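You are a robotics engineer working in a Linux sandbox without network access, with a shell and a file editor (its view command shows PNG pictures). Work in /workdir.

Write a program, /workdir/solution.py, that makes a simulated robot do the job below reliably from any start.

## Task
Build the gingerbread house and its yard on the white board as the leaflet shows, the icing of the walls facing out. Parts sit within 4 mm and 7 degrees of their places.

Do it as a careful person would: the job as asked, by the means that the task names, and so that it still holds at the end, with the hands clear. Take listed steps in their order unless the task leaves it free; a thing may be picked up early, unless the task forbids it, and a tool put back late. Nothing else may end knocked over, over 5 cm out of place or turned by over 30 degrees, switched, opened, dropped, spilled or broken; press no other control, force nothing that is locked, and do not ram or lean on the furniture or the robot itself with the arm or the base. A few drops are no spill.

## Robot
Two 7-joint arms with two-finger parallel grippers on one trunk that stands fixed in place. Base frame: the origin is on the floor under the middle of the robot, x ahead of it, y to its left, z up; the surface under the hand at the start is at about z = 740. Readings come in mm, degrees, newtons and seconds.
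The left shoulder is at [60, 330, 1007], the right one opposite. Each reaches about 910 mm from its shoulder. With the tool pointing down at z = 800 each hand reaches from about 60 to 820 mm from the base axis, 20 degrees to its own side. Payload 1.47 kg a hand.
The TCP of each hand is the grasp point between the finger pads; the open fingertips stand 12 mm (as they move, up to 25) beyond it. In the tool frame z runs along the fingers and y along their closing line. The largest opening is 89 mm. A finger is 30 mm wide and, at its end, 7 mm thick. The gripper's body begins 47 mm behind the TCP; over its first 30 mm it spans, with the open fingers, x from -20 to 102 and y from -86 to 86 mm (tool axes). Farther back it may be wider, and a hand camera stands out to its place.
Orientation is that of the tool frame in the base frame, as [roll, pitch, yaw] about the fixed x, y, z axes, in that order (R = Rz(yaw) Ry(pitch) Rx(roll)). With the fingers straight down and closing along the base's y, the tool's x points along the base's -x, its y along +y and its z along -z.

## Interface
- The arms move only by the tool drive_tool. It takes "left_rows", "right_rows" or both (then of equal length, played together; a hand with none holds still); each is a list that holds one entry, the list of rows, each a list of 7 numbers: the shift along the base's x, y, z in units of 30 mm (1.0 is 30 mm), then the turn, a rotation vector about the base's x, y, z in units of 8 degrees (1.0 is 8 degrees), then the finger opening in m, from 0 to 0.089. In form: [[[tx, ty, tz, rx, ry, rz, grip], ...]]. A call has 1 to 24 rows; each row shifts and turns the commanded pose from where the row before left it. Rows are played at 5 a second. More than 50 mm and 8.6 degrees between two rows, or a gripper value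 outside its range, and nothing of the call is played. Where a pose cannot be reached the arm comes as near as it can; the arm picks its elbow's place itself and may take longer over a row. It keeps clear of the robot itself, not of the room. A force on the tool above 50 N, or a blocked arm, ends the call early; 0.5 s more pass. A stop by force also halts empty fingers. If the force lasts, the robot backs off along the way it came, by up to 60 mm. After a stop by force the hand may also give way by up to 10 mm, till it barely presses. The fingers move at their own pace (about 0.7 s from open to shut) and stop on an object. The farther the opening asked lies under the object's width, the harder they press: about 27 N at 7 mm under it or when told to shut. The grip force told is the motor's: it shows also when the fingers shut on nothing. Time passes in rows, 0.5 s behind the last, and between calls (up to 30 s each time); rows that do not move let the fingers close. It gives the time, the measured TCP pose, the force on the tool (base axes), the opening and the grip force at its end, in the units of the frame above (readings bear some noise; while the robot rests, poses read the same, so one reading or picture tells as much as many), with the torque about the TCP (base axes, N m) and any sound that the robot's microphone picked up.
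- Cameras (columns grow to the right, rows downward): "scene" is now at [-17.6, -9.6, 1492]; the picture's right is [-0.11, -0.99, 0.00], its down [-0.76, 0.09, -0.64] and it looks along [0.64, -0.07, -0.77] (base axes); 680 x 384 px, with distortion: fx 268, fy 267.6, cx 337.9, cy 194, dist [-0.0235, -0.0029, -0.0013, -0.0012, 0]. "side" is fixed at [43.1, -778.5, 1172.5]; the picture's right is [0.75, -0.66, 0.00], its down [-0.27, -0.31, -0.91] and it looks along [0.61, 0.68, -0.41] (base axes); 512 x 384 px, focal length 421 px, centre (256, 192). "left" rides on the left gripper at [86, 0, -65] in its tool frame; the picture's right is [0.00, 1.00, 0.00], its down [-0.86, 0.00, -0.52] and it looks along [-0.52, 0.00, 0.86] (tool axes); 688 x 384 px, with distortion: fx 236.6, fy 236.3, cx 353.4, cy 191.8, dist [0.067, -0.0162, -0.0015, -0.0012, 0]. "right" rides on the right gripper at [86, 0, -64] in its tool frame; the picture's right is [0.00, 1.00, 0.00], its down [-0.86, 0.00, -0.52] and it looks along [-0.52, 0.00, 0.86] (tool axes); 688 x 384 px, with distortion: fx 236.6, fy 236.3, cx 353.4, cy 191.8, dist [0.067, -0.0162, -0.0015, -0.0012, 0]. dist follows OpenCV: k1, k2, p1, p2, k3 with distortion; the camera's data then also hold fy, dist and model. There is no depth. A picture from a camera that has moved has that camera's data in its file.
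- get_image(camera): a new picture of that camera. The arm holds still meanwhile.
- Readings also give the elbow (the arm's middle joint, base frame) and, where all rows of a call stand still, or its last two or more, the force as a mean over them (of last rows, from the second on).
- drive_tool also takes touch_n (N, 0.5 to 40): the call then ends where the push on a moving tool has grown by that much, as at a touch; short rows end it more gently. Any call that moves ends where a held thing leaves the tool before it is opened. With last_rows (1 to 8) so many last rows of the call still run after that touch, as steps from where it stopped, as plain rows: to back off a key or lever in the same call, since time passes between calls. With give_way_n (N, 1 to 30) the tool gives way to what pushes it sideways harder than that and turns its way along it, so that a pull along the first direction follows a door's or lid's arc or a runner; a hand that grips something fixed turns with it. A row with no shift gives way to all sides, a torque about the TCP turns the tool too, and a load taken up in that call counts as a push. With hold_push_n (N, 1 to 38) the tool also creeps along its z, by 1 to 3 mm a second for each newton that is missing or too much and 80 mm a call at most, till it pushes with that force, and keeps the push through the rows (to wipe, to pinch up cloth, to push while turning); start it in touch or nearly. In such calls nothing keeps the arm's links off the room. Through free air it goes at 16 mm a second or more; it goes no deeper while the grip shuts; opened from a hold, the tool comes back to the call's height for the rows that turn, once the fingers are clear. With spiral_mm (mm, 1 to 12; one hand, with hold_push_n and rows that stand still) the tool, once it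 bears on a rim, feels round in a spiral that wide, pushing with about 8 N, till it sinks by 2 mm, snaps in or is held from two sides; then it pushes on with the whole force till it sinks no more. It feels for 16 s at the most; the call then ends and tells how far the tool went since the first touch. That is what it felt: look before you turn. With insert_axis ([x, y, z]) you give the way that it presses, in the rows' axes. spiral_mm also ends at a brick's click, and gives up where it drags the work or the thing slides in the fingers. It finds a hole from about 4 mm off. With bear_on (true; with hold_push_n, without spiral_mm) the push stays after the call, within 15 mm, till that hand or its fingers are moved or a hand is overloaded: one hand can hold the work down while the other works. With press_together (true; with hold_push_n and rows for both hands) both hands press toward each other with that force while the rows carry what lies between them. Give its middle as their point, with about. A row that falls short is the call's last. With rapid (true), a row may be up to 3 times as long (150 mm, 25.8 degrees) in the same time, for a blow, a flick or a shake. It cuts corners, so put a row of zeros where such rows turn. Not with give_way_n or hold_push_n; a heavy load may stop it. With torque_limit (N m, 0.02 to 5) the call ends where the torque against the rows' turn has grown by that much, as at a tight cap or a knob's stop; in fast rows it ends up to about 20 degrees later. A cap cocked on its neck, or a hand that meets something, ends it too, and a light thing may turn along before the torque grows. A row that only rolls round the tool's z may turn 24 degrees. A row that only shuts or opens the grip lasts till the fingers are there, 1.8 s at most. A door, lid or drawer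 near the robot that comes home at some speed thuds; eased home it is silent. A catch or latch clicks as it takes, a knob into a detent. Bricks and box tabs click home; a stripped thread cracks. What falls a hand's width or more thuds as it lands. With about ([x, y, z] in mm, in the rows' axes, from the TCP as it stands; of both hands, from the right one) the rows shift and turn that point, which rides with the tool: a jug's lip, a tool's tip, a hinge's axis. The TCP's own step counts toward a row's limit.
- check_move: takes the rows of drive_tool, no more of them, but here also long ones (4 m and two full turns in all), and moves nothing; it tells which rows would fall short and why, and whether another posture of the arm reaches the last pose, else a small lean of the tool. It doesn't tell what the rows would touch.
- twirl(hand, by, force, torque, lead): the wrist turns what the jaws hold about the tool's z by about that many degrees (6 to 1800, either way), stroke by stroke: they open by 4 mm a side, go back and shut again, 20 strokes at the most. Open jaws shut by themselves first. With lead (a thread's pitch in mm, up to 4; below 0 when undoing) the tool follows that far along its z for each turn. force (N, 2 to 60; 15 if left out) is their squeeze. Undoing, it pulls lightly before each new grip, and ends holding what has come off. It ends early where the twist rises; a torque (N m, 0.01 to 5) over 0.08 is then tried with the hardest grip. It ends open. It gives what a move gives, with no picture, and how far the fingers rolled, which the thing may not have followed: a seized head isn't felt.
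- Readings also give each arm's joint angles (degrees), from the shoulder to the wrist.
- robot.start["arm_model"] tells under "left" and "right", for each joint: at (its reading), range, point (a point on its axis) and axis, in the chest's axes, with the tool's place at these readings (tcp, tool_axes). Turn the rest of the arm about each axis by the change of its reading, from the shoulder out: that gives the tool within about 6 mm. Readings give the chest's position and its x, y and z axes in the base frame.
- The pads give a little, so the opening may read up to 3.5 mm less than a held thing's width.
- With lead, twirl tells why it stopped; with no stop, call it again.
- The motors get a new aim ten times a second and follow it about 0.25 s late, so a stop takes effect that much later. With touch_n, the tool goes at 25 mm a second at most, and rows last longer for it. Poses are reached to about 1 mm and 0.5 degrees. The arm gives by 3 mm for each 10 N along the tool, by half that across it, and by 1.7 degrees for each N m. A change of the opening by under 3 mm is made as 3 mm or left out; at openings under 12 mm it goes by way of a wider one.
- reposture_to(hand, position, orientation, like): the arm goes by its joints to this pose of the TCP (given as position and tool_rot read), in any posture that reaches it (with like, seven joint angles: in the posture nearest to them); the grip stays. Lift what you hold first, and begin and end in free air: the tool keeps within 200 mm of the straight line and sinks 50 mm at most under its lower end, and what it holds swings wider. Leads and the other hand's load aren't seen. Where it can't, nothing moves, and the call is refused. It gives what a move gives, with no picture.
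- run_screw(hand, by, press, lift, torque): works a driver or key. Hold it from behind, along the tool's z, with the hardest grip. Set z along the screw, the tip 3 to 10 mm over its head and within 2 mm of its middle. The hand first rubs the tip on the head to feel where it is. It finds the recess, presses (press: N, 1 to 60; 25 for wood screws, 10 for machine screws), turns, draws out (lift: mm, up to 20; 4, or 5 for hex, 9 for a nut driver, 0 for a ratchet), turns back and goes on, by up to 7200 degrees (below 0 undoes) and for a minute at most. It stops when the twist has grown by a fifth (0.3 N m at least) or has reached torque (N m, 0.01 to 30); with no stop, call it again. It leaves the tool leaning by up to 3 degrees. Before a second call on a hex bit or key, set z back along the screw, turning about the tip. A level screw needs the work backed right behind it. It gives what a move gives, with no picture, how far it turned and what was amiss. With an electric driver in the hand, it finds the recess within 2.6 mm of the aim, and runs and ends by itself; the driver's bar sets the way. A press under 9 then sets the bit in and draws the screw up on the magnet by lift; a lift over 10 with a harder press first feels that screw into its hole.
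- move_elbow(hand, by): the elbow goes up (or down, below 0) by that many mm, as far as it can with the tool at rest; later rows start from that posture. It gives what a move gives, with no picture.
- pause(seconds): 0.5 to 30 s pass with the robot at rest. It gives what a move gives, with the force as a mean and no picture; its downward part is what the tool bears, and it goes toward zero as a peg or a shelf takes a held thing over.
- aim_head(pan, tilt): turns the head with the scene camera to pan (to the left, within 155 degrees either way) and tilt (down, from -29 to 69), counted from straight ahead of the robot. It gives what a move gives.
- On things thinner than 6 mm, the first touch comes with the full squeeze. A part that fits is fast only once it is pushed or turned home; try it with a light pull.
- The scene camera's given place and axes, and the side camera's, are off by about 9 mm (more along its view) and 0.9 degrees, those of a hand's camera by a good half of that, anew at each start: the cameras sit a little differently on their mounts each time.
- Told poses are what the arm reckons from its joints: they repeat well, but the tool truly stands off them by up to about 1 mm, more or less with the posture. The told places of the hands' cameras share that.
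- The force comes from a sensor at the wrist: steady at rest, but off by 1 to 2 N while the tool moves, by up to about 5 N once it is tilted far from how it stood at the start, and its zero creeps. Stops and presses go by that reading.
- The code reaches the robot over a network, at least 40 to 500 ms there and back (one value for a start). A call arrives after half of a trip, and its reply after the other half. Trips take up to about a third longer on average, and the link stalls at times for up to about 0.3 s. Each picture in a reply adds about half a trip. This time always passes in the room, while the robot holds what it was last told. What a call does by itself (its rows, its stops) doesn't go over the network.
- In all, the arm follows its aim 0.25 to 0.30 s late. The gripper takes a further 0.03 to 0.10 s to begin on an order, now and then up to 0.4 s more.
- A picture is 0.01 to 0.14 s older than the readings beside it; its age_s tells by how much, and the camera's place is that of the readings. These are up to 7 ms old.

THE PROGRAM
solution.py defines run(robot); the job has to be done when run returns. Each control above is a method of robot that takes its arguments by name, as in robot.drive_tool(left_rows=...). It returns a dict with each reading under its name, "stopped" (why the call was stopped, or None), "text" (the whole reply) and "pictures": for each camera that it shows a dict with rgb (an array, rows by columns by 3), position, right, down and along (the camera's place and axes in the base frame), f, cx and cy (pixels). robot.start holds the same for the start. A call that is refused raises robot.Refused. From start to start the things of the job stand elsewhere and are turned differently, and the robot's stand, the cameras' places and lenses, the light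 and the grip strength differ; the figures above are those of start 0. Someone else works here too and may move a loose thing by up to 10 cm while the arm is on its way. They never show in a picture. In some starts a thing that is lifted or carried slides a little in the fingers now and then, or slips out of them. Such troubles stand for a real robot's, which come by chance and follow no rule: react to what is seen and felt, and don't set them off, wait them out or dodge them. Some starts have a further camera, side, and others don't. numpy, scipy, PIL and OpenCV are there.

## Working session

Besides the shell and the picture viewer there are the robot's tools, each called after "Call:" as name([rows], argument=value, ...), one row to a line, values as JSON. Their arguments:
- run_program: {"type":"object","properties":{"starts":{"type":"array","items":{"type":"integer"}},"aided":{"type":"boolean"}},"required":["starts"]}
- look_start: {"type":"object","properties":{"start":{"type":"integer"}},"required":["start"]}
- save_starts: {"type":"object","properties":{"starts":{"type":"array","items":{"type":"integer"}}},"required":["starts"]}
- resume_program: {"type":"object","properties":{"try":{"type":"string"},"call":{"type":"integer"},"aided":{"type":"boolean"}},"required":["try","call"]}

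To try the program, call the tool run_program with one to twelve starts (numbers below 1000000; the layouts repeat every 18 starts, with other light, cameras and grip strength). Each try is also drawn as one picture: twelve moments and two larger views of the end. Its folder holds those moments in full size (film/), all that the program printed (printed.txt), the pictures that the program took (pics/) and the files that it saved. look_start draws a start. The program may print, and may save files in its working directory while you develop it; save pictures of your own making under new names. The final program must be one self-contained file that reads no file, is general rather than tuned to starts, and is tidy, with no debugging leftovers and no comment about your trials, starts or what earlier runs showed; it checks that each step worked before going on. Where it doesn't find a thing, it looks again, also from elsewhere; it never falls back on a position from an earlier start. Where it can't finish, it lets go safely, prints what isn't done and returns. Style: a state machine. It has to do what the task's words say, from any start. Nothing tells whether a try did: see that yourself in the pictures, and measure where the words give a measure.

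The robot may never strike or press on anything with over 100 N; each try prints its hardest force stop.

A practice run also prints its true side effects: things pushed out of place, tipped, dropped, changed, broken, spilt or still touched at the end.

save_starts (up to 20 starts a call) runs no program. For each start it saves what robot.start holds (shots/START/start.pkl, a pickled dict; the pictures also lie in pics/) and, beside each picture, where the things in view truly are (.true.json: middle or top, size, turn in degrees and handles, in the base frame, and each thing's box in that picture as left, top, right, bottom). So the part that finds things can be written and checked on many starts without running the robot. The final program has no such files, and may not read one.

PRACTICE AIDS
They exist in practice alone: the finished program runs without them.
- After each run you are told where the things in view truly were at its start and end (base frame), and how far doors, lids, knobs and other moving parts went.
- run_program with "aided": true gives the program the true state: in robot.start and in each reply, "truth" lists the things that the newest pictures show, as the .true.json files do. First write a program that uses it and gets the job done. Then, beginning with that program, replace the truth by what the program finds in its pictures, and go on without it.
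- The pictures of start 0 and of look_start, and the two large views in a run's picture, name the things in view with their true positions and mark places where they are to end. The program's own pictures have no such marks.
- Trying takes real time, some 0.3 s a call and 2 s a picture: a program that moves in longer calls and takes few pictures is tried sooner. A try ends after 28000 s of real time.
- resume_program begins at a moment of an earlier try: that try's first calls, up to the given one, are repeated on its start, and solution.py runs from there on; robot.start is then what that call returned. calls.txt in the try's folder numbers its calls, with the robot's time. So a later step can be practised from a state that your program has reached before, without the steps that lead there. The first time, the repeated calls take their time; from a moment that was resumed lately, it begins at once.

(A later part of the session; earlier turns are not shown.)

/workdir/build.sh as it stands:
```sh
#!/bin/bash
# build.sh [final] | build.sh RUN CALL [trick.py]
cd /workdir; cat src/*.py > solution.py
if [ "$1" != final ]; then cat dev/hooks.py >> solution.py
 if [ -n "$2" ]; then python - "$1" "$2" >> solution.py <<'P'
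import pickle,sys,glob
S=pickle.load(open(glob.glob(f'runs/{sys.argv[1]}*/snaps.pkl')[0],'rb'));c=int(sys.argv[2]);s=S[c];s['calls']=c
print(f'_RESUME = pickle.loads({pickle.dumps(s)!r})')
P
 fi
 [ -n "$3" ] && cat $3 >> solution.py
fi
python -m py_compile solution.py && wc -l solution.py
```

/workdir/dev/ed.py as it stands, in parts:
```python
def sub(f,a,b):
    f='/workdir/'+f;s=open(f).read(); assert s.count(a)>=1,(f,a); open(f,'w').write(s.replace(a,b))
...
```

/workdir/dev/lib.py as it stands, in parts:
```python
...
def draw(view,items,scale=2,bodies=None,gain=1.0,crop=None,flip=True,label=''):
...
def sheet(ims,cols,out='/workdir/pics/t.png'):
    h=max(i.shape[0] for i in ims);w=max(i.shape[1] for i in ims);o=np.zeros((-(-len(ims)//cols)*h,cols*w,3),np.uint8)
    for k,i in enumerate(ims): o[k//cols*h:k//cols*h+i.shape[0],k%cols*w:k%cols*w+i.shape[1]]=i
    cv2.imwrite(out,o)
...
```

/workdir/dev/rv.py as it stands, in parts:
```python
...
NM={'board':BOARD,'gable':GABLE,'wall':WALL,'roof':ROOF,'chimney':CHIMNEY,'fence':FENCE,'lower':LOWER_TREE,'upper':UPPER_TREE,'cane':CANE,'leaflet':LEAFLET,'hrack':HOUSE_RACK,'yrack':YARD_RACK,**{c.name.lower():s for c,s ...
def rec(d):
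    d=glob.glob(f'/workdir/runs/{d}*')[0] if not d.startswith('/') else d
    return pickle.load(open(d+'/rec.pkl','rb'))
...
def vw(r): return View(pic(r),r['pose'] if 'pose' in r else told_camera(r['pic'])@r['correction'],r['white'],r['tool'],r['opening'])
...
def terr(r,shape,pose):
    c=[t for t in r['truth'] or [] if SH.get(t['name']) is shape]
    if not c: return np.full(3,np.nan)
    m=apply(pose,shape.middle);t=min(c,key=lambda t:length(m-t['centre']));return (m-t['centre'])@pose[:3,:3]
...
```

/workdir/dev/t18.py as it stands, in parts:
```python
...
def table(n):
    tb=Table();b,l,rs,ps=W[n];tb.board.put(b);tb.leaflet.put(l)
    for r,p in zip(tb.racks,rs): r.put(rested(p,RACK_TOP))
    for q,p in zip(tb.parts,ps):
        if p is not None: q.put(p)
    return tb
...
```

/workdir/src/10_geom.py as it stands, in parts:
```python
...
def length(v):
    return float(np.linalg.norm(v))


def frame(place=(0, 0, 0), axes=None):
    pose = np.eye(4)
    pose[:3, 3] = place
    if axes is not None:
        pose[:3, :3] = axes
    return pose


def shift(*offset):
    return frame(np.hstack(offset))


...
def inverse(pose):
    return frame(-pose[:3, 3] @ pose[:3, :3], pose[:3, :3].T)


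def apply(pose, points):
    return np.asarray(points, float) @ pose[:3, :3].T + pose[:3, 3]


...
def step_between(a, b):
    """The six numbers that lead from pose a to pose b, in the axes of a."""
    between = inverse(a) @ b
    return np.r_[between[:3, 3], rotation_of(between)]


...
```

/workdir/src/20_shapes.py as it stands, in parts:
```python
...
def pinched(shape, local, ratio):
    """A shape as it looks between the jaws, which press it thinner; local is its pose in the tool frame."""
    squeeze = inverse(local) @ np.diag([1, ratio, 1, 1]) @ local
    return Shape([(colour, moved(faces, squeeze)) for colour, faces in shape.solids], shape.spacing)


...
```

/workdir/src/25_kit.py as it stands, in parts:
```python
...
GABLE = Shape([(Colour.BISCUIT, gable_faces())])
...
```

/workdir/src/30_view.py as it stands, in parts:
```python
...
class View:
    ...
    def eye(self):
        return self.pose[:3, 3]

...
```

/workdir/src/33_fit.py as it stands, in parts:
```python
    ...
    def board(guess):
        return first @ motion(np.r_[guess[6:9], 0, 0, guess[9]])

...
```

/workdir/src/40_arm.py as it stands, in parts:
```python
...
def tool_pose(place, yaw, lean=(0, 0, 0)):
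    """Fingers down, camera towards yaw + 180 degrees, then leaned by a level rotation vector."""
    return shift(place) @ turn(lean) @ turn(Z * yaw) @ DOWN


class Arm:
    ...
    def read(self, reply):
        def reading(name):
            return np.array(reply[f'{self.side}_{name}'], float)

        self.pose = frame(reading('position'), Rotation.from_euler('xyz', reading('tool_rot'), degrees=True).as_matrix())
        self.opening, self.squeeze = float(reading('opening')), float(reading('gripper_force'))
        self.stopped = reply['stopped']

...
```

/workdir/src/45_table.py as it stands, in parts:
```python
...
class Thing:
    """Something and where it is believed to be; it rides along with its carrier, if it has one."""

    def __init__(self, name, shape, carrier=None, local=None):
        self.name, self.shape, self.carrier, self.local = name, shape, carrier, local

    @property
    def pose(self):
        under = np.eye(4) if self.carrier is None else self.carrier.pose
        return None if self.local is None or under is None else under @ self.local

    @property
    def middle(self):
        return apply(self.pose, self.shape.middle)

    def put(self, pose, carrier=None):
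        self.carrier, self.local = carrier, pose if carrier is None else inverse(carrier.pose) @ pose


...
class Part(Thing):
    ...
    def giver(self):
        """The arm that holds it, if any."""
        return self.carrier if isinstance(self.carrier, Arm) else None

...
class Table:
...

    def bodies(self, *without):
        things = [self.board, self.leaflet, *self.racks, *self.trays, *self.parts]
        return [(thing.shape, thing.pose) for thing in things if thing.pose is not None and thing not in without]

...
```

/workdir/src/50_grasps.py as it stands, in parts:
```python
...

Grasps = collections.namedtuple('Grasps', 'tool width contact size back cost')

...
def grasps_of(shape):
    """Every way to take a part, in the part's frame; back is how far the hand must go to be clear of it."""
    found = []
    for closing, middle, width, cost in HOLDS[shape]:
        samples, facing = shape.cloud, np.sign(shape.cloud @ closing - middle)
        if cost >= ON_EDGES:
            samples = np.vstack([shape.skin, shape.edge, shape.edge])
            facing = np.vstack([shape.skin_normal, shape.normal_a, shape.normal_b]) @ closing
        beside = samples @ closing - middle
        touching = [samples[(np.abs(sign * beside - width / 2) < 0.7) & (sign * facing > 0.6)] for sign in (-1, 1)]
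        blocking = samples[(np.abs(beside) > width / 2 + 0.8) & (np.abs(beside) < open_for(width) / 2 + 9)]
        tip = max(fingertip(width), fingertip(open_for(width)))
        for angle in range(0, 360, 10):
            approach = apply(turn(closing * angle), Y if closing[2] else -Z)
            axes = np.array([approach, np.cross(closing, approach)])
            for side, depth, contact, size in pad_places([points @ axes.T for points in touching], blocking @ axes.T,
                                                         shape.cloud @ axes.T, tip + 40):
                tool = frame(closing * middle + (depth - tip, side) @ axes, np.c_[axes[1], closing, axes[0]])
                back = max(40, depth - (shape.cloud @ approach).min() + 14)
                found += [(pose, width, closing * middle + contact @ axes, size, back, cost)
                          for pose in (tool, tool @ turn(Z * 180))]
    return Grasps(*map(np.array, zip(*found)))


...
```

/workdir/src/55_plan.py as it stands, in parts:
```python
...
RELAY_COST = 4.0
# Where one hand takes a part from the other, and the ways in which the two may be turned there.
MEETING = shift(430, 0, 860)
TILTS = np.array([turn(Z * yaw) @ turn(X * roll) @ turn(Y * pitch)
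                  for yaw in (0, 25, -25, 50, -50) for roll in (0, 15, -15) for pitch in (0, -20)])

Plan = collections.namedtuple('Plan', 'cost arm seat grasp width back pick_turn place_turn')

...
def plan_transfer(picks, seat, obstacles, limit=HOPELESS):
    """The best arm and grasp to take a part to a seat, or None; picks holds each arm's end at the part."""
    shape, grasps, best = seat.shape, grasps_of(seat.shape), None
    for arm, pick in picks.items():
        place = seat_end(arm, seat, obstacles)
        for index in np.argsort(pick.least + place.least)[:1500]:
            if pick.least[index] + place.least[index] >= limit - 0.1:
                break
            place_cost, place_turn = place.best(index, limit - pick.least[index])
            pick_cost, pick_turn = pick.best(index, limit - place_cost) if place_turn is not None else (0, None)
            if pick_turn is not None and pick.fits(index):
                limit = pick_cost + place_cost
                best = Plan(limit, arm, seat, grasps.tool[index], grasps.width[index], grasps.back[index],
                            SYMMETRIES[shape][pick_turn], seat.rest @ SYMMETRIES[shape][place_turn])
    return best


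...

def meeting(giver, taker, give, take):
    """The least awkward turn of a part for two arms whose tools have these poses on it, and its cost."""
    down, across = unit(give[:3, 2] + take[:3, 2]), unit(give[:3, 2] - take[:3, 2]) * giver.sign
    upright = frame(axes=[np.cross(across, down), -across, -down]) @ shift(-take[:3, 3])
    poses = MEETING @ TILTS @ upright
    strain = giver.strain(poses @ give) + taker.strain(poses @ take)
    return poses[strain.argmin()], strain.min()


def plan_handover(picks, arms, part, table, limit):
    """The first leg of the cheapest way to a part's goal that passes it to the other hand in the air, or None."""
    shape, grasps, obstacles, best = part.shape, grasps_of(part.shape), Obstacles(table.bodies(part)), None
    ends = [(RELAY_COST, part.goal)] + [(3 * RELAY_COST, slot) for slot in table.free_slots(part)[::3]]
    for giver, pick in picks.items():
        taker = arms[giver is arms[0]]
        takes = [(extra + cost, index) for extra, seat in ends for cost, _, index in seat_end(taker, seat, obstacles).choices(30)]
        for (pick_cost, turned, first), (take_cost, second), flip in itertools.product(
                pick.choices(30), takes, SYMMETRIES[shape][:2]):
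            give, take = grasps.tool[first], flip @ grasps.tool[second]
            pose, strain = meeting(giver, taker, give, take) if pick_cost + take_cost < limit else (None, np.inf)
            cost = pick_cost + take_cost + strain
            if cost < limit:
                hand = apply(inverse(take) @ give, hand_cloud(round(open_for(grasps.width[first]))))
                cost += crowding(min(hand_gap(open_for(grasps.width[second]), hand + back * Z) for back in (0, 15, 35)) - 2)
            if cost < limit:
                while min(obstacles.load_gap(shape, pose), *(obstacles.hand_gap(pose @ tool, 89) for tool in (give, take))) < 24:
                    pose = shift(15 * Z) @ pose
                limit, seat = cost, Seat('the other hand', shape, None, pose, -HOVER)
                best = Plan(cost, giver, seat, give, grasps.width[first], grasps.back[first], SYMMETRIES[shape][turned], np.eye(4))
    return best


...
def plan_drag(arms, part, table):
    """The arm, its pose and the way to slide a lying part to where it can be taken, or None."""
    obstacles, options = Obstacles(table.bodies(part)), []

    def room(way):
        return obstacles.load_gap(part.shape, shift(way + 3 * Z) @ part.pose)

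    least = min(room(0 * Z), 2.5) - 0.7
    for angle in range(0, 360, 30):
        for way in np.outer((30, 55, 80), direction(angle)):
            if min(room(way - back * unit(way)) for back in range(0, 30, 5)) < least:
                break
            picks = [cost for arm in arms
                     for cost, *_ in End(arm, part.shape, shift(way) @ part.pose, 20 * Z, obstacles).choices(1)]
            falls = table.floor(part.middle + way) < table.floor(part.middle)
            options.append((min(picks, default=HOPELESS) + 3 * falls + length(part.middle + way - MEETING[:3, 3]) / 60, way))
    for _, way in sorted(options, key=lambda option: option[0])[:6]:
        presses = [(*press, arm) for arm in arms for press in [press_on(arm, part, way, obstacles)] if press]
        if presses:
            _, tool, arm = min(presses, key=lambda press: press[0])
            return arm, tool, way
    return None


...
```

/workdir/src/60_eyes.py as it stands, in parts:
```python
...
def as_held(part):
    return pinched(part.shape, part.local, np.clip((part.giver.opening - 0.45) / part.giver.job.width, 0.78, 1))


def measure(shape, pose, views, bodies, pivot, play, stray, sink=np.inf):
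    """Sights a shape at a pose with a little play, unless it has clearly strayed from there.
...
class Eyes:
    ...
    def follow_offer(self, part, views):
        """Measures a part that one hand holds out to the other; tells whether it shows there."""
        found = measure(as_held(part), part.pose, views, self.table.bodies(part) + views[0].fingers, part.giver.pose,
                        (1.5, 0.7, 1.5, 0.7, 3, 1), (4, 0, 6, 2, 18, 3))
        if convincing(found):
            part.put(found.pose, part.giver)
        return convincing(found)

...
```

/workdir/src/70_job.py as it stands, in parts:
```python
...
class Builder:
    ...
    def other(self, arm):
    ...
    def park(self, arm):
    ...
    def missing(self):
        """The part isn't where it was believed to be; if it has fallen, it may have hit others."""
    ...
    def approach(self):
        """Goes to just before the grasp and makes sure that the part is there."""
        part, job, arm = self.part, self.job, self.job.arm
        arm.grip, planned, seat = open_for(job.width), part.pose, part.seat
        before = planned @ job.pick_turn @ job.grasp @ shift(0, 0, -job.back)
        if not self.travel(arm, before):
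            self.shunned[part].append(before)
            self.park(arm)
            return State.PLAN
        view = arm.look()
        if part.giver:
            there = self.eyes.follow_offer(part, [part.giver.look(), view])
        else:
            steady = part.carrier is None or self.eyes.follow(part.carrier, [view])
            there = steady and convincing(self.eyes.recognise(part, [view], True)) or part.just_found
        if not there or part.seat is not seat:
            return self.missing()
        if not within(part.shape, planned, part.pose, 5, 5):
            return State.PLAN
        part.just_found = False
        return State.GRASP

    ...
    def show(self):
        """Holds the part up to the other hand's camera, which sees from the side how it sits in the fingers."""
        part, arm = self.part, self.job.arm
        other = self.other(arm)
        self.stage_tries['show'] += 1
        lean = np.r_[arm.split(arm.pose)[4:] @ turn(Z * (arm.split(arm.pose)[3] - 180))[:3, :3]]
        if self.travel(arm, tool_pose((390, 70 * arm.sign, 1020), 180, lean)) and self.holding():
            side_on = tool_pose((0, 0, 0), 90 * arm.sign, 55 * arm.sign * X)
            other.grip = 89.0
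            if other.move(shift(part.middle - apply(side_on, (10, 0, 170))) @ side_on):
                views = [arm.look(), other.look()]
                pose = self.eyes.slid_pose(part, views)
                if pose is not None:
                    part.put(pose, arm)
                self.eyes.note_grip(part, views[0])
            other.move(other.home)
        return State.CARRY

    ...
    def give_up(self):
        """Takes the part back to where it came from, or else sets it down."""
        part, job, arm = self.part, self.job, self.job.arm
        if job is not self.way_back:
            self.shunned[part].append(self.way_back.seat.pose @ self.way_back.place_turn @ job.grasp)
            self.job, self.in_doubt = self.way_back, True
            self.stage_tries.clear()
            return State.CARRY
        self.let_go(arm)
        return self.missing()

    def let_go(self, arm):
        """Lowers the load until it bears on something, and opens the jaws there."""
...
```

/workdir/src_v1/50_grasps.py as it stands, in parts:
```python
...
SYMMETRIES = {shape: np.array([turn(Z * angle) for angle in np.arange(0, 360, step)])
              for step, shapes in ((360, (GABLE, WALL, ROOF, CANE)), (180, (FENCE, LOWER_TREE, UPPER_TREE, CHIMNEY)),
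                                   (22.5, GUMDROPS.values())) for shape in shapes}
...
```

View /workdir/pics/t.png

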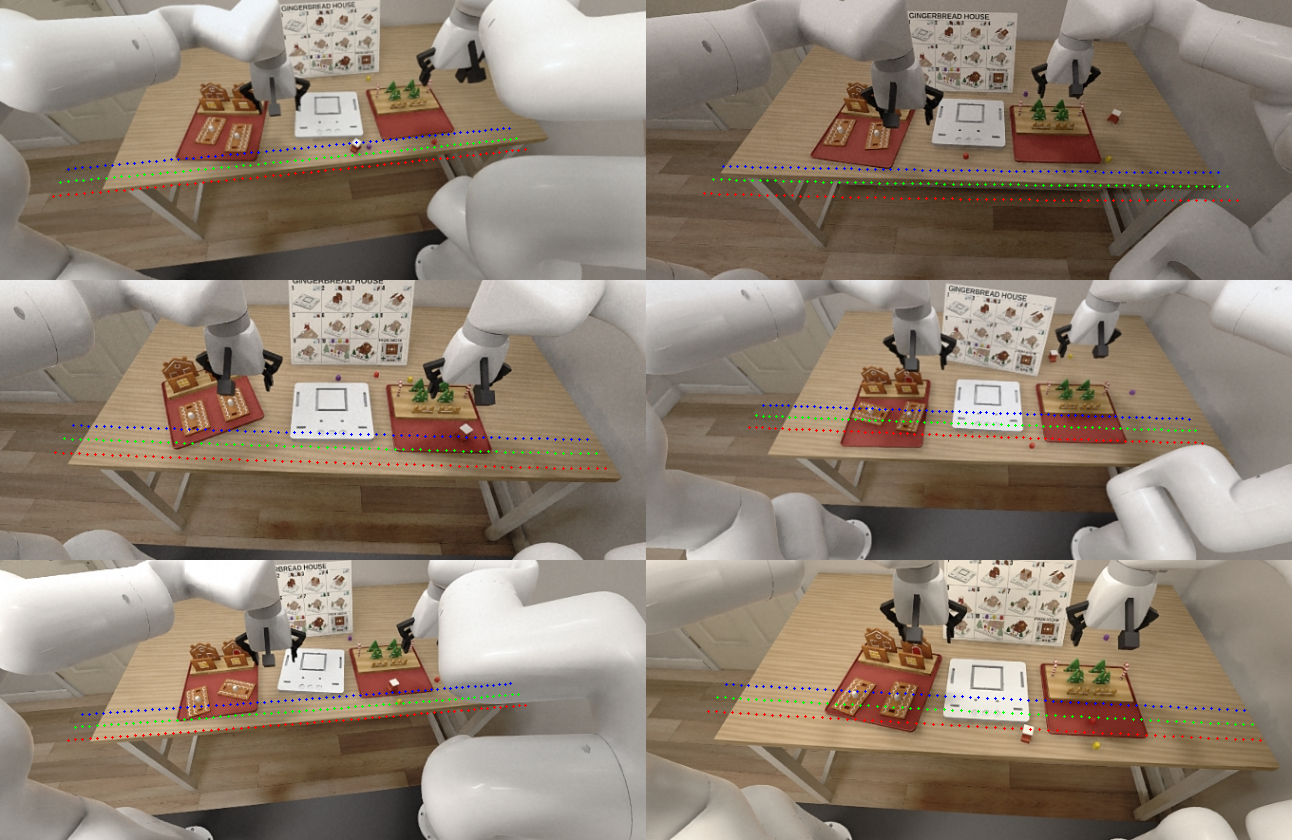

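```bash
cd /workdir/dev && cat ed.py && python - <<'E'
from ed import *
sub('55_plan.py','''# Where one hand takes a part from the other, and the ways in which the two may be turned there.
MEETING = shift(430, 0, 860)
''','''# How high up one hand takes a part from the other, and the ways in which the two may be turned there.
MEETING_HEIGHT = 860.0
''')
sub('55_plan.py',"'cost arm seat grasp width back pick_turn place_turn'","'cost arm seat pick_turn place_turn grasp width back contact'")
sub('55_plan.py','''                best = Plan(limit, arm, seat, grasps.tool[index], grasps.width[index], grasps.back[index],
                            SYMMETRIES[shape][pick_turn], seat.rest @ SYMMETRIES[shape][place_turn])''','''                best = Plan(limit, arm, seat, SYMMETRIES[shape][pick_turn], seat.rest @ SYMMETRIES[shape][place_turn],
                            *(column[index] for column in grasps[:4]))''')
sub('55_plan.py','''                best = Plan(cost, giver, seat, give, grasps.width[first], grasps.back[first], SYMMETRIES[shape][turned], np.eye(4))''',
'''                best = Plan(cost, giver, seat, SYMMETRIES[shape][turned], np.eye(4), *(column[first] for column in grasps[:4]))''')
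sub('50_grasps.py',"'tool width contact size back cost'","'tool width back contact size cost'")
sub('50_grasps.py',"(pose, width, closing * middle + contact @ axes, size, back, cost)","(pose, width, back, closing * middle + contact @ axes, size, cost)")
sub('55_plan.py',"def meeting(giver, taker, give, take):","def meeting(giver, taker, give, take, place):")
sub('55_plan.py',"poses = MEETING @ TILTS @ upright","poses = shift(place, MEETING_HEIGHT) @ TILTS @ upright")
sub('55_plan.py',"meeting(giver, taker, give, take) if","meeting(giver, taker, give, take, table.front) if")
sub('55_plan.py',"length(part.middle + way - MEETING[:3, 3]) / 60","length((part.middle + way)[:2] - table.front) / 60")
sub('45_table.py','''    def bodies(self, *without):''','''    @property
    def front(self):
        """The x and y of a place in front of the board that both hands reach, well within the table's edge."""
        return apply(self.board.pose, (0, -150, 0))[:2] * (1, 0.5)

    def bodies(self, *without):''')
sub('70_job.py',"tool_pose((390, 70 * arm.sign, 1020), 180, lean)","tool_pose((*self.table.front + (0, 70 * arm.sign), 1000), 180, lean)")
sub('60_eyes.py','''        """Measures a part that one hand holds out to the other; tells whether it shows there."""
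        found = measure(as_held(part), part.pose, views, self.table.bodies(part) + views[0].fingers, part.giver.pose,
                        (1.5, 0.7, 1.5, 0.7, 3, 1), (4, 0, 6, 2, 18, 3))''','''        """Measures a part that one hand holds out to the other; tells whether it shows there. It may have swung."""
        pinch = frame(apply(part.pose, part.giver.job.contact), part.giver.pose[:3, :3])
        found = measure(as_held(part), part.pose, views, self.table.bodies(part) + views[0].fingers, pinch,
                        (1.5, 0.7, 1.5, 0.7, 3, 1), (4, 0, 5, 2, 30, 3))''')
sub('70_job.py','''        if not there or part.seat is not seat:
            return self.missing()''','''        if not there or part.seat is not seat:
            return self.set_down(part.giver) if part.giver else self.missing()''')
sub('70_job.py','''        self.let_go(arm)
        return self.missing()

    def let_go''','''        return self.set_down(arm)

    def set_down(self, arm):
        """Leaves the part on whatever is below, to start afresh with it."""
        self.park(self.other(arm))
        self.let_go(arm)
        self.in_doubt = True
        return self.missing()

    def let_go''')
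E
cat > t48.py <<'E'
from rv import *
R=rec('021_start87');out=[]
for ids in ([10],[12,11]):
    views=[vw(R[i]) for i in ids];r=R[ids[0]];tool=r['tool']
    p8=[p for n,p in R[8]['bodies'] if n=='gable'][1];local=inverse(R[8]['tool'])@p8;pose=tool@local
    g=grasps_of(GABLE);k=np.abs(g.tool-inverse(local)).sum((1,2)).argmin();print(g.contact[k],g.width[k],g.size[k],apply(local,g.contact[k]))
    bodies=[(NM[n],p) for n,p in r['bodies'] if not(n=='gable' and length(p[:3,3]-tool[:3,3])<130)]
    pinch=frame(apply(pose,g.contact[k]),tool[:3,:3])
    for _ in range(3):
        f=measure(pinched(GABLE,local,.96),pose,views,bodies+views[0].fingers,pinch,(1.5, 0.7, 1.5, 0.7, 3, 1), (4, 0, 5, 2, 30, 3))
        print(ids,f[1:],terr(r,GABLE,f.pose),step_between(pinch,f.pose@inverse(pose)@pinch))
    out+=[draw(v,[(GABLE,f.pose)],.9) for v in views]
sheet(out,3)
E
python t48.py
```

```text
def sub(f,a,b):
    f='/workdir/'+f;s=open(f).read(); assert s.count(a)>=1,(f,a); open(f,'w').write(s.replace(a,b))
def cut(f,a,b,new):
    f='/workdir/'+f;s=open(f).read();i=s.index(a);j=s.index(b,i) if b else len(s);open(f,'w').write(s[:i]+new+s[j:])
[ 0.   -1.43 92.44] 76.4 2.2567650667418593 [-12.27  -0.     9.75]
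[10] (0.693667072700088, 0.8343635759388502, 215.26760401590133) [0.17 1.55 1.32] [-4.48  0.06  1.24  0.38 69.89 -0.45]
[10] (0.507321203656993, 0.8455882352941176, 148.62599805681864) [2.06 9.85 1.17] [-3.68 -0.02  1.2  -0.65 81.18 -4.03]
[10] (0.6856842066568835, 0.8297108673978065, 214.28319555058818) [0.19 1.42 1.85] [-4.05  0.04  0.88  0.4  69.99 -0.5 ]
[ 0.   -1.43 92.44] 76.4 2.2567650667418593 [-12.27  -0.     9.75]
[12, 11] (0.5832400900628432, 0.8203508771929825, 388.4091151502771) [-0.61  0.59  9.23] [ 1.8   0.05 -4.42 -0.26 71.17  1.59]
[12, 11] (0.5668312970735955, 0.8483251633986928, 390.5442459581898) [2.7  0.49 9.33] [ 1.92  0.12 -4.59  0.7  71.18 -2.4 ]
[12, 11] (0.5790930083043846, 0.8232817337461301, 388.7471661959194) [-0.94  0.59  9.26] [ 1.84 -0.33 -4.44 -0.29 71.18  1.51]Traceback (most recent call last):
  File "<stdin>", line 2, in <module>
  File "/workdir/dev/ed.py", line 2, in sub
    f='/workdir/'+f;s=open(f).read(); assert s.count(a)>=1,(f,a); open(f,'w').write(s.replace(a,b))
                      ~~~~^^^
FileNotFoundError: [Errno 2] No such file or directory: '/workdir/55_plan.py'
```

```bash
cd /workdir/dev && cat > ed.py <<'E'
def _p(f): return '/workdir/'+(f if '/' in f else 'src/'+f)
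def sub(f,a,b):
    f=_p(f);s=open(f).read(); assert s.count(a)>=1,(f,a); open(f,'w').write(s.replace(a,b))
def cut(f,a,b,new):
    f=_p(f);s=open(f).read();i=s.index(a);j=s.index(b,i) if b else len(s);open(f,'w').write(s[:i]+new+s[j:])
E
python - <<'E'
from ed import *
sub('55_plan.py','''# Where one hand takes a part from the other, and the ways in which the two may be turned there.
MEETING = shift(430, 0, 860)
''','''# How high up one hand takes a part from the other, and the ways in which the two may be turned there.
MEETING_HEIGHT = 860.0
''')
sub('55_plan.py',"'cost arm seat grasp width back pick_turn place_turn'","'cost arm seat pick_turn place_turn grasp width back contact'")
sub('55_plan.py','''                best = Plan(limit, arm, seat, grasps.tool[index], grasps.width[index], grasps.back[index],
                            SYMMETRIES[shape][pick_turn], seat.rest @ SYMMETRIES[shape][place_turn])''','''                best = Plan(limit, arm, seat, SYMMETRIES[shape][pick_turn], seat.rest @ SYMMETRIES[shape][place_turn],
                            *(column[index] for column in grasps[:4]))''')
sub('55_plan.py','''                best = Plan(cost, giver, seat, give, grasps.width[first], grasps.back[first], SYMMETRIES[shape][turned], np.eye(4))''',
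'''                best = Plan(cost, giver, seat, SYMMETRIES[shape][turned], np.eye(4), *(column[first] for column in grasps[:4]))''')
sub('50_grasps.py',"'tool width contact size back cost'","'tool width back contact size cost'")
sub('50_grasps.py',"(pose, width, closing * middle + contact @ axes, size, back, cost)","(pose, width, back, closing * middle + contact @ axes, size, cost)")
sub('55_plan.py',"def meeting(giver, taker, give, take):","def meeting(giver, taker, give, take, place):")
sub('55_plan.py',"poses = MEETING @ TILTS @ upright","poses = shift(place, MEETING_HEIGHT) @ TILTS @ upright")
sub('55_plan.py',"meeting(giver, taker, give, take) if","meeting(giver, taker, give, take, table.front) if")
sub('55_plan.py',"length(part.middle + way - MEETING[:3, 3]) / 60","length((part.middle + way)[:2] - table.front) / 60")
sub('45_table.py','''    def bodies(self, *without):''','''    @property
    def front(self):
        """The x and y of a place in front of the board that both hands reach, well within the table's edge."""
        return apply(self.board.pose, (0, -150, 0))[:2] * (1, 0.5)

    def bodies(self, *without):''')
sub('70_job.py',"tool_pose((390, 70 * arm.sign, 1020), 180, lean)","tool_pose((*self.table.front + (0, 70 * arm.sign), 1000), 180, lean)")
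sub('60_eyes.py','''        """Measures a part that one hand holds out to the other; tells whether it shows there."""
        found = measure(as_held(part), part.pose, views, self.table.bodies(part) + views[0].fingers, part.giver.pose,
                        (1.5, 0.7, 1.5, 0.7, 3, 1), (4, 0, 6, 2, 18, 3))''','''        """Measures a part that one hand holds out to the other; tells whether it shows there. It may have swung."""
        pinch = frame(apply(part.pose, part.giver.job.contact), part.giver.pose[:3, :3])
        found = measure(as_held(part), part.pose, views, self.table.bodies(part) + views[0].fingers, pinch,
                        (1.5, 0.7, 1.5, 0.7, 3, 1), (6, 0, 7, 2, 30, 3))''')
sub('70_job.py','''        if not there or part.seat is not seat:
            return self.missing()''','''        if not there or part.seat is not seat:
            return self.set_down(part.giver) if part.giver else self.missing()''')
sub('70_job.py','''        self.let_go(arm)
        return self.missing()

    def let_go''','''        return self.set_down(arm)

    def set_down(self, arm):
        """Leaves the part on whatever is below, to start afresh with it."""
        self.park(self.other(arm))
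        self.let_go(arm)
        self.in_doubt = True
        return self.missing()

    def let_go''')
E
sed -i 's/(4, 0, 5, 2, 30, 3)/(6,0,7,2,30,3)/' t48.py; python t48.py; grep -n "def shift" -A6 ../src/10_geom.py
```

```text
[ 0.   -1.43 92.44] 76.4 2.2567650667418593 [-12.27  -0.     9.75]
[10] (0.6316052276666537, 0.8372905525846704, 212.23601119652926) [0.41 1.19 2.35] [-3.7   0.15  0.37  0.39 70.17 -0.66]
[10] (0.5025920135244376, 0.8526960784313725, 148.82984924226014) [-0.11  9.98 -0.31] [-4.96  0.13  1.98 -1.46 81.44 -0.57]
[10] (0.4903781860541516, 0.8401143790849673, 147.88416939619208) [ 1.29 10.76  1.36] [-3.37 -0.14  0.99  0.62 82.55 -2.46]
[ 0.   -1.43 92.44] 76.4 2.2567650667418593 [-12.27  -0.     9.75]
[12, 11] (0.56458482026844, 0.8313725490196079, 394.72823651014744) [-1.31  0.65  8.42] [ 1.11  0.11 -4.02 -0.64 71.08  2.52]
[12, 11] (0.568279524451626, 0.84734477124183, 391.09294164667) [2.54 0.48 9.45] [ 2.02  0.11 -4.65  0.66 71.2  -2.21]
[12, 11] (0.5731970864207445, 0.8073007926574884, 381.8252761683087) [-0.75  0.43 10.29] [ 2.66 -0.14 -5.15 -0.27 71.42  1.49]
37:def shift(*offset):
38-    return frame(np.hstack(offset))
39-
40-
41-def turn(rotation_vector):
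42-    return frame(axes=cv2.Rodrigues(np.radians(np.asarray(rotation_vector, float)))[0])
43-
```

View /workdir/pics/t.png

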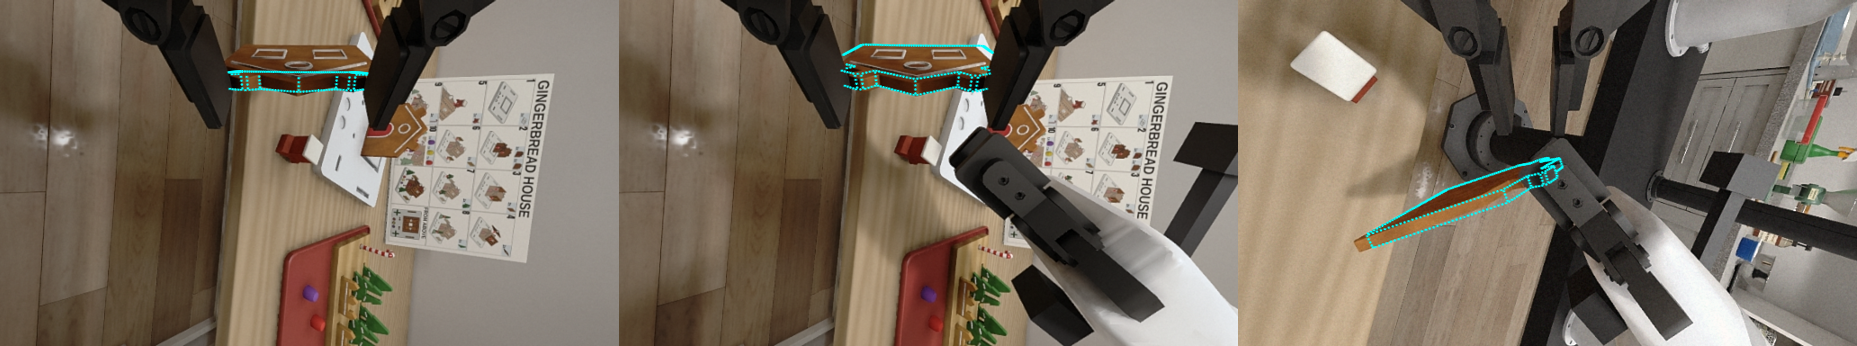

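```bash
cd /workdir && ./build.sh
```

```text
2316 solution.py
```

Call:
run_program(starts=[91,92,95,96,97,98], aided=true)

```text
start 91: the program ran to its end; ended at 991 s after 496 calls; force stops 0; side effects: none; picture: runs/022_start91/film.png
truly, at the start (base frame, mm): snow board middle [606.0, -99.0, 749.0], turned -91.0 degrees; window gable middle [685.0, 371.0, 802.0], turned -92.0 degrees; door gable middle [680.0, 247.0, 802.0], turned -92.0 degrees; gingerbread wall middle [637.0, 373.0, 783.0], turned -92.0 degrees; gingerbread roof middle [542.0, 405.0, 758.0], turned 93.0 degrees; tree lower half middle [615.0, -345.0, 781.0], turned -90.0 degrees; tree upper half middle [660.0, -345.0, 783.0], turned -90.0 degrees; biscuit fence middle [570.0, -345.0, 769.0], turned -90.0 degrees; candy cane middle [646.0, -277.0, 782.0], turned 0.0 degrees; gingerbread wall middle [632.0, 249.0, 783.0], turned -92.0 degrees; gingerbread roof middle [500.0, 273.0, 758.0], turned -138.0 degrees; tree lower half middle [615.0, -425.0, 781.0], turned -90.0 degrees; tree upper half middle [660.0, -425.0, 783.0], turned -90.0 degrees; biscuit fence middle [570.0, -425.0, 769.0], turned -90.0 degrees; candy cane middle [646.0, -493.0, 782.0], turned 0.0 degrees; biscuit chimney middle [417.0, -18.0, 762.0], turned -1.0 degrees
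truly, at the end (base frame, mm): snow board middle [606.0, -99.0, 749.0], turned -91.0 degrees; window gable middle [691.0, -99.0, 800.0], turned 89.0 degrees; door gable middle [602.0, -98.0, 800.0], turned -91.0 degrees; gingerbread wall middle [647.0, -53.0, 781.0], turned 179.0 degrees; gingerbread roof middle [647.0, -58.0, 842.0], turned 89.0 degrees; tree lower half middle [535.0, -6.0, 779.0], turned 89.0 degrees; tree upper half middle [536.0, -6.0, 793.0], turned -1.0 degrees; biscuit fence middle [648.0, 9.0, 768.0], turned -1.0 degrees; candy cane middle [559.0, -54.0, 782.0], turned 89.0 degrees; gingerbread wall middle [646.0, -146.0, 781.0], turned 0.0 degrees; gingerbread roof middle [645.0, -140.0, 842.0], turned -91.0 degrees; tree lower half middle [534.0, -190.0, 779.0], turned 89.0 degrees; tree upper half middle [533.0, -190.0, 793.0], turned -1.0 degrees; biscuit fence middle [645.0, -209.0, 768.0], turned -1.0 degrees; candy cane middle [558.0, -142.0, 782.0], turned -91.0 degrees; biscuit chimney middle [647.0, -99.0, 875.0], turned -91.0 degrees
The house and its yard are built.

start 92: the program ran to its end; ended at 1268 s after 587 calls; force stops 0; side effects: none; picture: runs/022_start92/film.png
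truly, at the start (base frame, mm): snow board middle [590.0, 12.0, 749.0], turned -86.0 degrees; window gable middle [706.0, 417.0, 802.0], turned -105.0 degrees; door gable middle [673.0, 297.0, 802.0], turned -105.0 degrees; gingerbread wall middle [659.0, 430.0, 783.0], turned -105.0 degrees; gingerbread roof middle [552.0, 452.0, 758.0], turned -103.0 degrees; tree lower half middle [615.0, -245.0, 781.0], turned -90.0 degrees; tree upper half middle [660.0, -245.0, 783.0], turned -90.0 degrees; biscuit fence middle [570.0, -245.0, 769.0], turned -90.0 degrees; candy cane middle [646.0, -177.0, 782.0], turned 0.0 degrees; gingerbread wall middle [627.0, 310.0, 783.0], turned -105.0 degrees; gingerbread roof middle [505.0, 344.0, 758.0], turned -105.0 degrees; tree lower half middle [615.0, -325.0, 781.0], turned -90.0 degrees; tree upper half middle [660.0, -325.0, 783.0], turned -90.0 degrees; biscuit fence middle [570.0, -325.0, 769.0], turned -90.0 degrees; candy cane middle [646.0, -393.0, 782.0], turned 0.0 degrees; biscuit chimney middle [740.0, -340.0, 762.0], turned 153.0 degrees
truly, at the end (base frame, mm): snow board middle [590.0, 12.0, 749.0], turned -86.0 degrees; window gable middle [675.0, 18.0, 800.0], turned -86.0 degrees; door gable middle [586.0, 12.0, 800.0], turned -86.0 degrees; gingerbread wall middle [627.0, 61.0, 781.0], turned -176.0 degrees; gingerbread roof middle [628.0, 56.0, 842.0], turned 94.0 degrees; tree lower half middle [512.0, 99.0, 779.0], turned -86.0 degrees; tree upper half middle [513.0, 99.0, 793.0], turned -176.0 degrees; biscuit fence middle [622.0, 124.0, 768.0], turned -176.0 degrees; candy cane middle [539.0, 52.0, 782.0], turned 94.0 degrees; gingerbread wall middle [634.0, -32.0, 781.0], turned 4.0 degrees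; gingerbread roof middle [632.0, -26.0, 842.0], turned -86.0 degrees; tree lower half middle [525.0, -85.0, 779.0], turned -86.0 degrees; tree upper half middle [526.0, -85.0, 793.0], turned -176.0 degrees; biscuit fence middle [639.0, -95.0, 768.0], turned -176.0 degrees; candy cane middle [546.0, -36.0, 782.0], turned -86.0 degrees; biscuit chimney middle [631.0, 15.0, 875.0], turned 94.0 degrees
The house and its yard are built.

start 95: the program ran to its end; ended at 1294 s after 606 calls; force stops 0; side effects: none; picture: runs/022_start95/film.png
truly, at the start (base frame, mm): snow board middle [547.0, -71.0, 749.0], turned -103.0 degrees; window gable middle [709.0, 344.0, 802.0], turned -102.0 degrees; door gable middle [683.0, 223.0, 802.0], turned -102.0 degrees; gingerbread wall middle [662.0, 354.0, 783.0], turned -102.0 degrees; gingerbread roof middle [539.0, 381.0, 758.0], turned -102.0 degrees; tree lower half middle [565.0, -345.0, 781.0], turned -90.0 degrees; tree upper half middle [610.0, -345.0, 783.0], turned -90.0 degrees; biscuit fence middle [520.0, -345.0, 769.0], turned -90.0 degrees; candy cane middle [596.0, -277.0, 782.0], turned 0.0 degrees; gingerbread wall middle [636.0, 233.0, 783.0], turned -102.0 degrees; gingerbread roof middle [515.0, 260.0, 758.0], turned -55.0 degrees; tree lower half middle [565.0, -425.0, 781.0], turned -90.0 degrees; tree upper half middle [610.0, -425.0, 783.0], turned -90.0 degrees; biscuit fence middle [520.0, -425.0, 769.0], turned -90.0 degrees; candy cane middle [596.0, -493.0, 782.0], turned 0.0 degrees; biscuit chimney middle [366.0, -99.0, 762.0], turned -168.0 degrees
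truly, at the end (base frame, mm): snow board middle [547.0, -71.0, 749.0], turned -103.0 degrees; window gable middle [630.0, -90.0, 800.0], turned 77.0 degrees; door gable middle [542.0, -70.0, 800.0], turned -103.0 degrees; gingerbread wall middle [595.0, -35.0, 781.0], turned 167.0 degrees; gingerbread roof middle [595.0, -40.0, 842.0], turned 78.0 degrees; tree lower half middle [497.0, 35.0, 779.0], turned 77.0 degrees; tree upper half middle [498.0, 34.0, 793.0], turned 167.0 degrees; biscuit fence middle [610.0, 27.0, 768.0], turned -13.0 degrees; candy cane middle [509.0, -18.0, 782.0], turned 77.0 degrees; gingerbread wall middle [575.0, -125.0, 781.0], turned -13.0 degrees; gingerbread roof middle [576.0, -119.0, 842.0], turned -103.0 degrees; tree lower half middle [455.0, -144.0, 779.0], turned 77.0 degrees; tree upper half middle [456.0, -145.0, 793.0], turned -13.0 degrees; biscuit fence middle [562.0, -187.0, 768.0], turned -13.0 degrees; candy cane middle [490.0, -104.0, 782.0], turned -103.0 degrees; biscuit chimney middle [586.0, -80.0, 875.0], turned -103.0 degrees
The house and its yard are built.

start 96: the program ran to its end; ended at 1095 s after 550 calls; force stops 0; side effects: none; picture: runs/022_start96/film.png
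truly, at the start (base frame, mm): snow board middle [567.0, 31.0, 749.0], turned -100.0 degrees; window gable middle [624.0, 424.0, 802.0], turned -91.0 degrees; door gable middle [622.0, 300.0, 802.0], turned -91.0 degrees; gingerbread wall middle [576.0, 424.0, 783.0], turned -91.0 degrees; gingerbread roof middle [762.0, 499.0, 753.0], turned 50.0 degrees; tree lower half middle [565.0, -245.0, 781.0], turned -90.0 degrees; tree upper half middle [610.0, -245.0, 783.0], turned -90.0 degrees; biscuit fence middle [520.0, -245.0, 769.0], turned -90.0 degrees; candy cane middle [596.0, -177.0, 782.0], turned 0.0 degrees; gingerbread wall middle [574.0, 300.0, 783.0], turned -91.0 degrees; gingerbread roof middle [448.0, 301.0, 758.0], turned -91.0 degrees; tree lower half middle [565.0, -325.0, 781.0], turned -90.0 degrees; tree upper half middle [610.0, -325.0, 783.0], turned -90.0 degrees; biscuit fence middle [520.0, -325.0, 769.0], turned -90.0 degrees; candy cane middle [596.0, -393.0, 782.0], turned 0.0 degrees; biscuit chimney middle [435.0, -236.0, 767.0], turned -42.0 degrees
truly, at the end (base frame, mm): snow board middle [567.0, 31.0, 749.0], turned -100.0 degrees; window gable middle [651.0, 17.0, 800.0], turned 80.0 degrees; door gable middle [562.0, 32.0, 800.0], turned -100.0 degrees; gingerbread wall middle [614.0, 70.0, 781.0], turned 170.0 degrees; gingerbread roof middle [614.0, 65.0, 842.0], turned 80.0 degrees; tree lower half middle [512.0, 134.0, 779.0], turned -100.0 degrees; tree upper half middle [512.0, 134.0, 793.0], turned 170.0 degrees; biscuit fence middle [626.0, 132.0, 768.0], turned -10.0 degrees; candy cane middle [527.0, 83.0, 782.0], turned 80.0 degrees; gingerbread wall middle [599.0, -22.0, 781.0], turned -10.0 degrees; gingerbread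 roof middle [599.0, -16.0, 842.0], turned -100.0 degrees; tree lower half middle [480.0, -47.0, 779.0], turned -100.0 degrees; tree upper half middle [480.0, -48.0, 793.0], turned 170.0 degrees; biscuit fence middle [588.0, -84.0, 768.0], turned 170.0 degrees; candy cane middle [512.0, -4.0, 782.0], turned -100.0 degrees; biscuit chimney middle [607.0, 25.0, 875.0], turned -100.0 degrees
The house and its yard are built.

start 97: the program ran to its end; ended at 1161 s after 424 calls; force stops 0; side effects: house fence on the floor; picture: runs/022_start97/film.png
truly, at the start (base frame, mm): snow board middle [577.0, -12.0, 749.0], turned -89.0 degrees; window gable middle [692.0, 497.0, 802.0], turned -63.0 degrees; door gable middle [749.0, 387.0, 802.0], turned -63.0 degrees; gingerbread wall middle [649.0, 475.0, 783.0], turned -63.0 degrees; gingerbread roof middle [538.0, 417.0, 758.0], turned -63.0 degrees; tree lower half middle [615.0, -295.0, 781.0], turned -90.0 degrees; tree upper half middle [660.0, -295.0, 783.0], turned -90.0 degrees; biscuit fence middle [570.0, -295.0, 769.0], turned -90.0 degrees; candy cane middle [646.0, -227.0, 782.0], turned 0.0 degrees; gingerbread wall middle [707.0, 365.0, 783.0], turned -63.0 degrees; gingerbread roof middle [595.0, 307.0, 758.0], turned -63.0 degrees; tree lower half middle [615.0, -375.0, 781.0], turned -90.0 degrees; tree upper half middle [660.0, -375.0, 783.0], turned -90.0 degrees; biscuit fence middle [570.0, -375.0, 769.0], turned -90.0 degrees; candy cane middle [646.0, -443.0, 782.0], turned 0.0 degrees; biscuit chimney middle [489.0, -399.0, 767.0], turned -146.0 degrees
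truly, at the end (base frame, mm): snow board middle [577.0, -12.0, 749.0], turned -89.0 degrees; window gable middle [663.0, -10.0, 800.0], turned 91.0 degrees; door gable middle [573.0, -12.0, 800.0], turned -89.0 degrees; gingerbread wall middle [616.0, 35.0, 781.0], turned -178.0 degrees; gingerbread roof middle [617.0, 30.0, 842.0], turned 91.0 degrees; tree lower half middle [615.0, -295.0, 781.0], turned -90.0 degrees; tree upper half middle [660.0, -295.0, 783.0], turned -90.0 degrees; biscuit fence middle [615.0, 98.0, 768.0], turned -179.0 degrees; candy cane middle [646.0, -227.0, 782.0], turned 0.0 degrees; gingerbread wall middle [619.0, -58.0, 781.0], turned -179.0 degrees; gingerbread roof middle [619.0, -52.0, 842.0], turned -89.0 degrees; tree lower half middle [615.0, -375.0, 781.0], turned -90.0 degrees; tree upper half middle [660.0, -375.0, 783.0], turned -90.0 degrees; biscuit fence middle [288.0, -467.0, 3.0], turned 130.0 degrees; candy cane middle [646.0, -443.0, 782.0], turned 0.0 degrees; biscuit chimney middle [617.0, -11.0, 875.0], turned -89.0 degrees
Not in place: right fence, left lower tree half, right lower tree half, left upper tree half, right upper tree half, left candy cane, right candy cane, red gumdrop, yellow gumdrop, purple gumdrop

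start 98: the program ran to its end; ended at 1047 s after 528 calls; force stops 0; side effects: none; picture: runs/022_start98/film.png
truly, at the start (base frame, mm): snow board middle [568.0, -29.0, 749.0], turned -92.0 degrees; window gable middle [641.0, 340.0, 802.0], turned -100.0 degrees; door gable middle [619.0, 218.0, 802.0], turned -100.0 degrees; gingerbread wall middle [594.0, 349.0, 783.0], turned -100.0 degrees; gingerbread roof middle [470.0, 371.0, 758.0], turned -100.0 degrees; tree lower half middle [565.0, -295.0, 781.0], turned -90.0 degrees; tree upper half middle [610.0, -295.0, 783.0], turned -90.0 degrees; biscuit fence middle [520.0, -295.0, 769.0], turned -90.0 degrees; candy cane middle [596.0, -227.0, 782.0], turned 0.0 degrees; gingerbread wall middle [572.0, 227.0, 783.0], turned -100.0 degrees; gingerbread roof middle [460.0, 253.0, 758.0], turned 161.0 degrees; tree lower half middle [565.0, -375.0, 781.0], turned -90.0 degrees; tree upper half middle [610.0, -375.0, 783.0], turned -90.0 degrees; biscuit fence middle [520.0, -375.0, 769.0], turned -90.0 degrees; candy cane middle [596.0, -443.0, 782.0], turned 0.0 degrees; biscuit chimney middle [483.0, -544.0, 762.0], turned 109.0 degrees
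truly, at the end (base frame, mm): snow board middle [568.0, -29.0, 749.0], turned -92.0 degrees; window gable middle [653.0, -32.0, 800.0], turned 88.0 degrees; door gable middle [563.0, -28.0, 800.0], turned -92.0 degrees; gingerbread wall middle [609.0, 15.0, 781.0], turned 178.0 degrees; gingerbread roof middle [610.0, 11.0, 842.0], turned 88.0 degrees; tree lower half middle [499.0, 66.0, 779.0], turned -92.0 degrees; tree upper half middle [500.0, 67.0, 793.0], turned 178.0 degrees; biscuit fence middle [611.0, 79.0, 768.0], turned 178.0 degrees; candy cane middle [521.0, 17.0, 782.0], turned 88.0 degrees; gingerbread wall middle [606.0, -77.0, 781.0], turned -2.0 degrees; gingerbread roof middle [605.0, -71.0, 842.0], turned -92.0 degrees; tree lower half middle [492.0, -118.0, 779.0], turned 88.0 degrees; tree upper half middle [492.0, -119.0, 793.0], turned -2.0 degrees; biscuit fence middle [603.0, -139.0, 768.0], turned -2.0 degrees; candy cane middle [518.0, -71.0, 782.0], turned -92.0 degrees; biscuit chimney middle [609.0, -30.0, 875.0], turned 88.0 degrees
The house and its yard are built.
```

```bash
cd /workdir; ./sm 022_start92 022_start97; for s in 91 95 96 98; do ./sm 022_start$s | grep -v ": [LR][0-9.]* c a i([-0-9]*)$"; done
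```

```text
== 022_start92
 ORIENT CALIBRATE SURVEY
#88 door gable: L1.5 c a i(-0)
#109 window gable: L1.6 c SLIP mf SEEK INSPECT
#143 window gable: L2.1 c a i(7)(7) SHOW Tsh[1>2] c a i(8)(-0)
#182 left wall: L1.2 c a i(0)
#207 right wall: L1.7 c a i(1)
#238 left roof: L7.2 c SLIP thud mf SEEK INSPECT
#268 left roof: L6.8 stop mf c a i(-4!) a i(-5!) a i(-4)
#303 right roof: L8.0 c a i(-0)
#324 chimney: R2.1 c a i(0)
#348 left fence: R2.7 c a i(1)
#366 right fence: R2.8 c a i(1)
#384 left lower tree half: R1.4 c a i(0)
#401 right lower tree half: R1.5 c a i(1)
#420 left upper tree half: R3.7 c a i(0)
#445 right upper tree half: R3.7 c a i(0)
#468 left candy cane: R3.1 c a i(0)
#490 right candy cane: R4.5 c a i(0)
#513 red gumdrop: R7.8 c a i(-0)
#533 yellow gumdrop: R7.3 c a i(1)
#553 purple gumdrop: R7.3 c a i(-0) INSPECT Tin[0>0] FINISH END 1268s calls 587 pics 183 cpu 210 mem 499
== 022_start97
 ORIENT CALIBRATE SURVEY
#88 purple gumdrop: L19.2>a free spot c a i(-0)
#110 door gable: L1.6 c a i(-0)
#129 window gable: L1.9 c a i(0)
#152 left wall: L1.5 c a i(0)
#175 right wall: L1.5 c SLIP mf SEEK INSPECT
#212 right wall: L1.9 c a i(-1)
#239 left roof: L7.8 c a i(-0)
#261 right roof: L8.0 c a i(-1)
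#283 chimney: R1.8 c a i(-0)
#305 left fence: R2.8 c a SHOW c a i(1)
#341 right fence: R2.7 c SEEK thud FINISH END 1160s calls 424 pics 147 cpu 303 mem 611
== 022_start91
 ORIENT CALIBRATE SURVEY mf
#230 chimney: R1.8 Tap[64>0]
#468 purple gumdrop: R7.3 c a i(-1) INSPECT FINISH END 991s calls 496 pics 151 cpu 152 mem 500
== 022_start95
 ORIENT CALIBRATE SURVEY mf
#240 left fence: R2.8 c a i(7)(-0)
#328 left upper tree half: R3.7 c SLIP mf SEEK INSPECT
#364 left upper tree half: R15.9>the other hand c
#376 left upper tree half: L5.5 c a i(2)(2)
#409 right upper tree half: R3.7 c a Tai[5>24] SHOW c a i(3)(3)
#502 yellow gumdrop: R7.3 c SLIP thud mf SEEK INSPECT
#534 yellow gumdrop: R7.3 DRAG stop mf stop mf SEEK
#577 purple gumdrop: R7.2 c a i(-0) INSPECT FINISH END 1294s calls 606 pics 195 cpu 516 mem 500
== 022_start96
 ORIENT CALIBRATE SURVEY
#108 door gable: L1.4 c a i(7)(-0)
#361 left upper tree half: R3.7 c a i(3)(3)
#390 right upper tree half: R3.7 c a Tai[4>25] SHOW c a i(1) Tch[0>7]
#426 left candy cane: R2.9 c a i(7)(-0)
#450 right candy cane: R4.2 c a i(10)(8) SHOW c a i(-1) Tch[1>1]
#483 red gumdrop: R7.1 c a Tai i(0)
#502 yellow gumdrop: R7.1 c a Tai i(-0)
#519 purple gumdrop: L7.1 c a i(0) INSPECT FINISH END 1095s calls 550 pics 170 cpu 210 mem 572
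== 022_start98
 ORIENT CALIBRATE SURVEY
#295 right lower tree half: R1.4 c a i(9)(8) SHOW c a i(-0)
#353 right upper tree half: R3.7 c Tca[2>23] SHOW c a i(1)
#380 left candy cane: R2.9 c a i(2)(0)
#400 right candy cane: R4.2 SEEK
#497 purple gumdrop: R7.2 c a i(-0) INSPECT FINISH END 1047s calls 528 pics 174 cpu 201 mem 626
```

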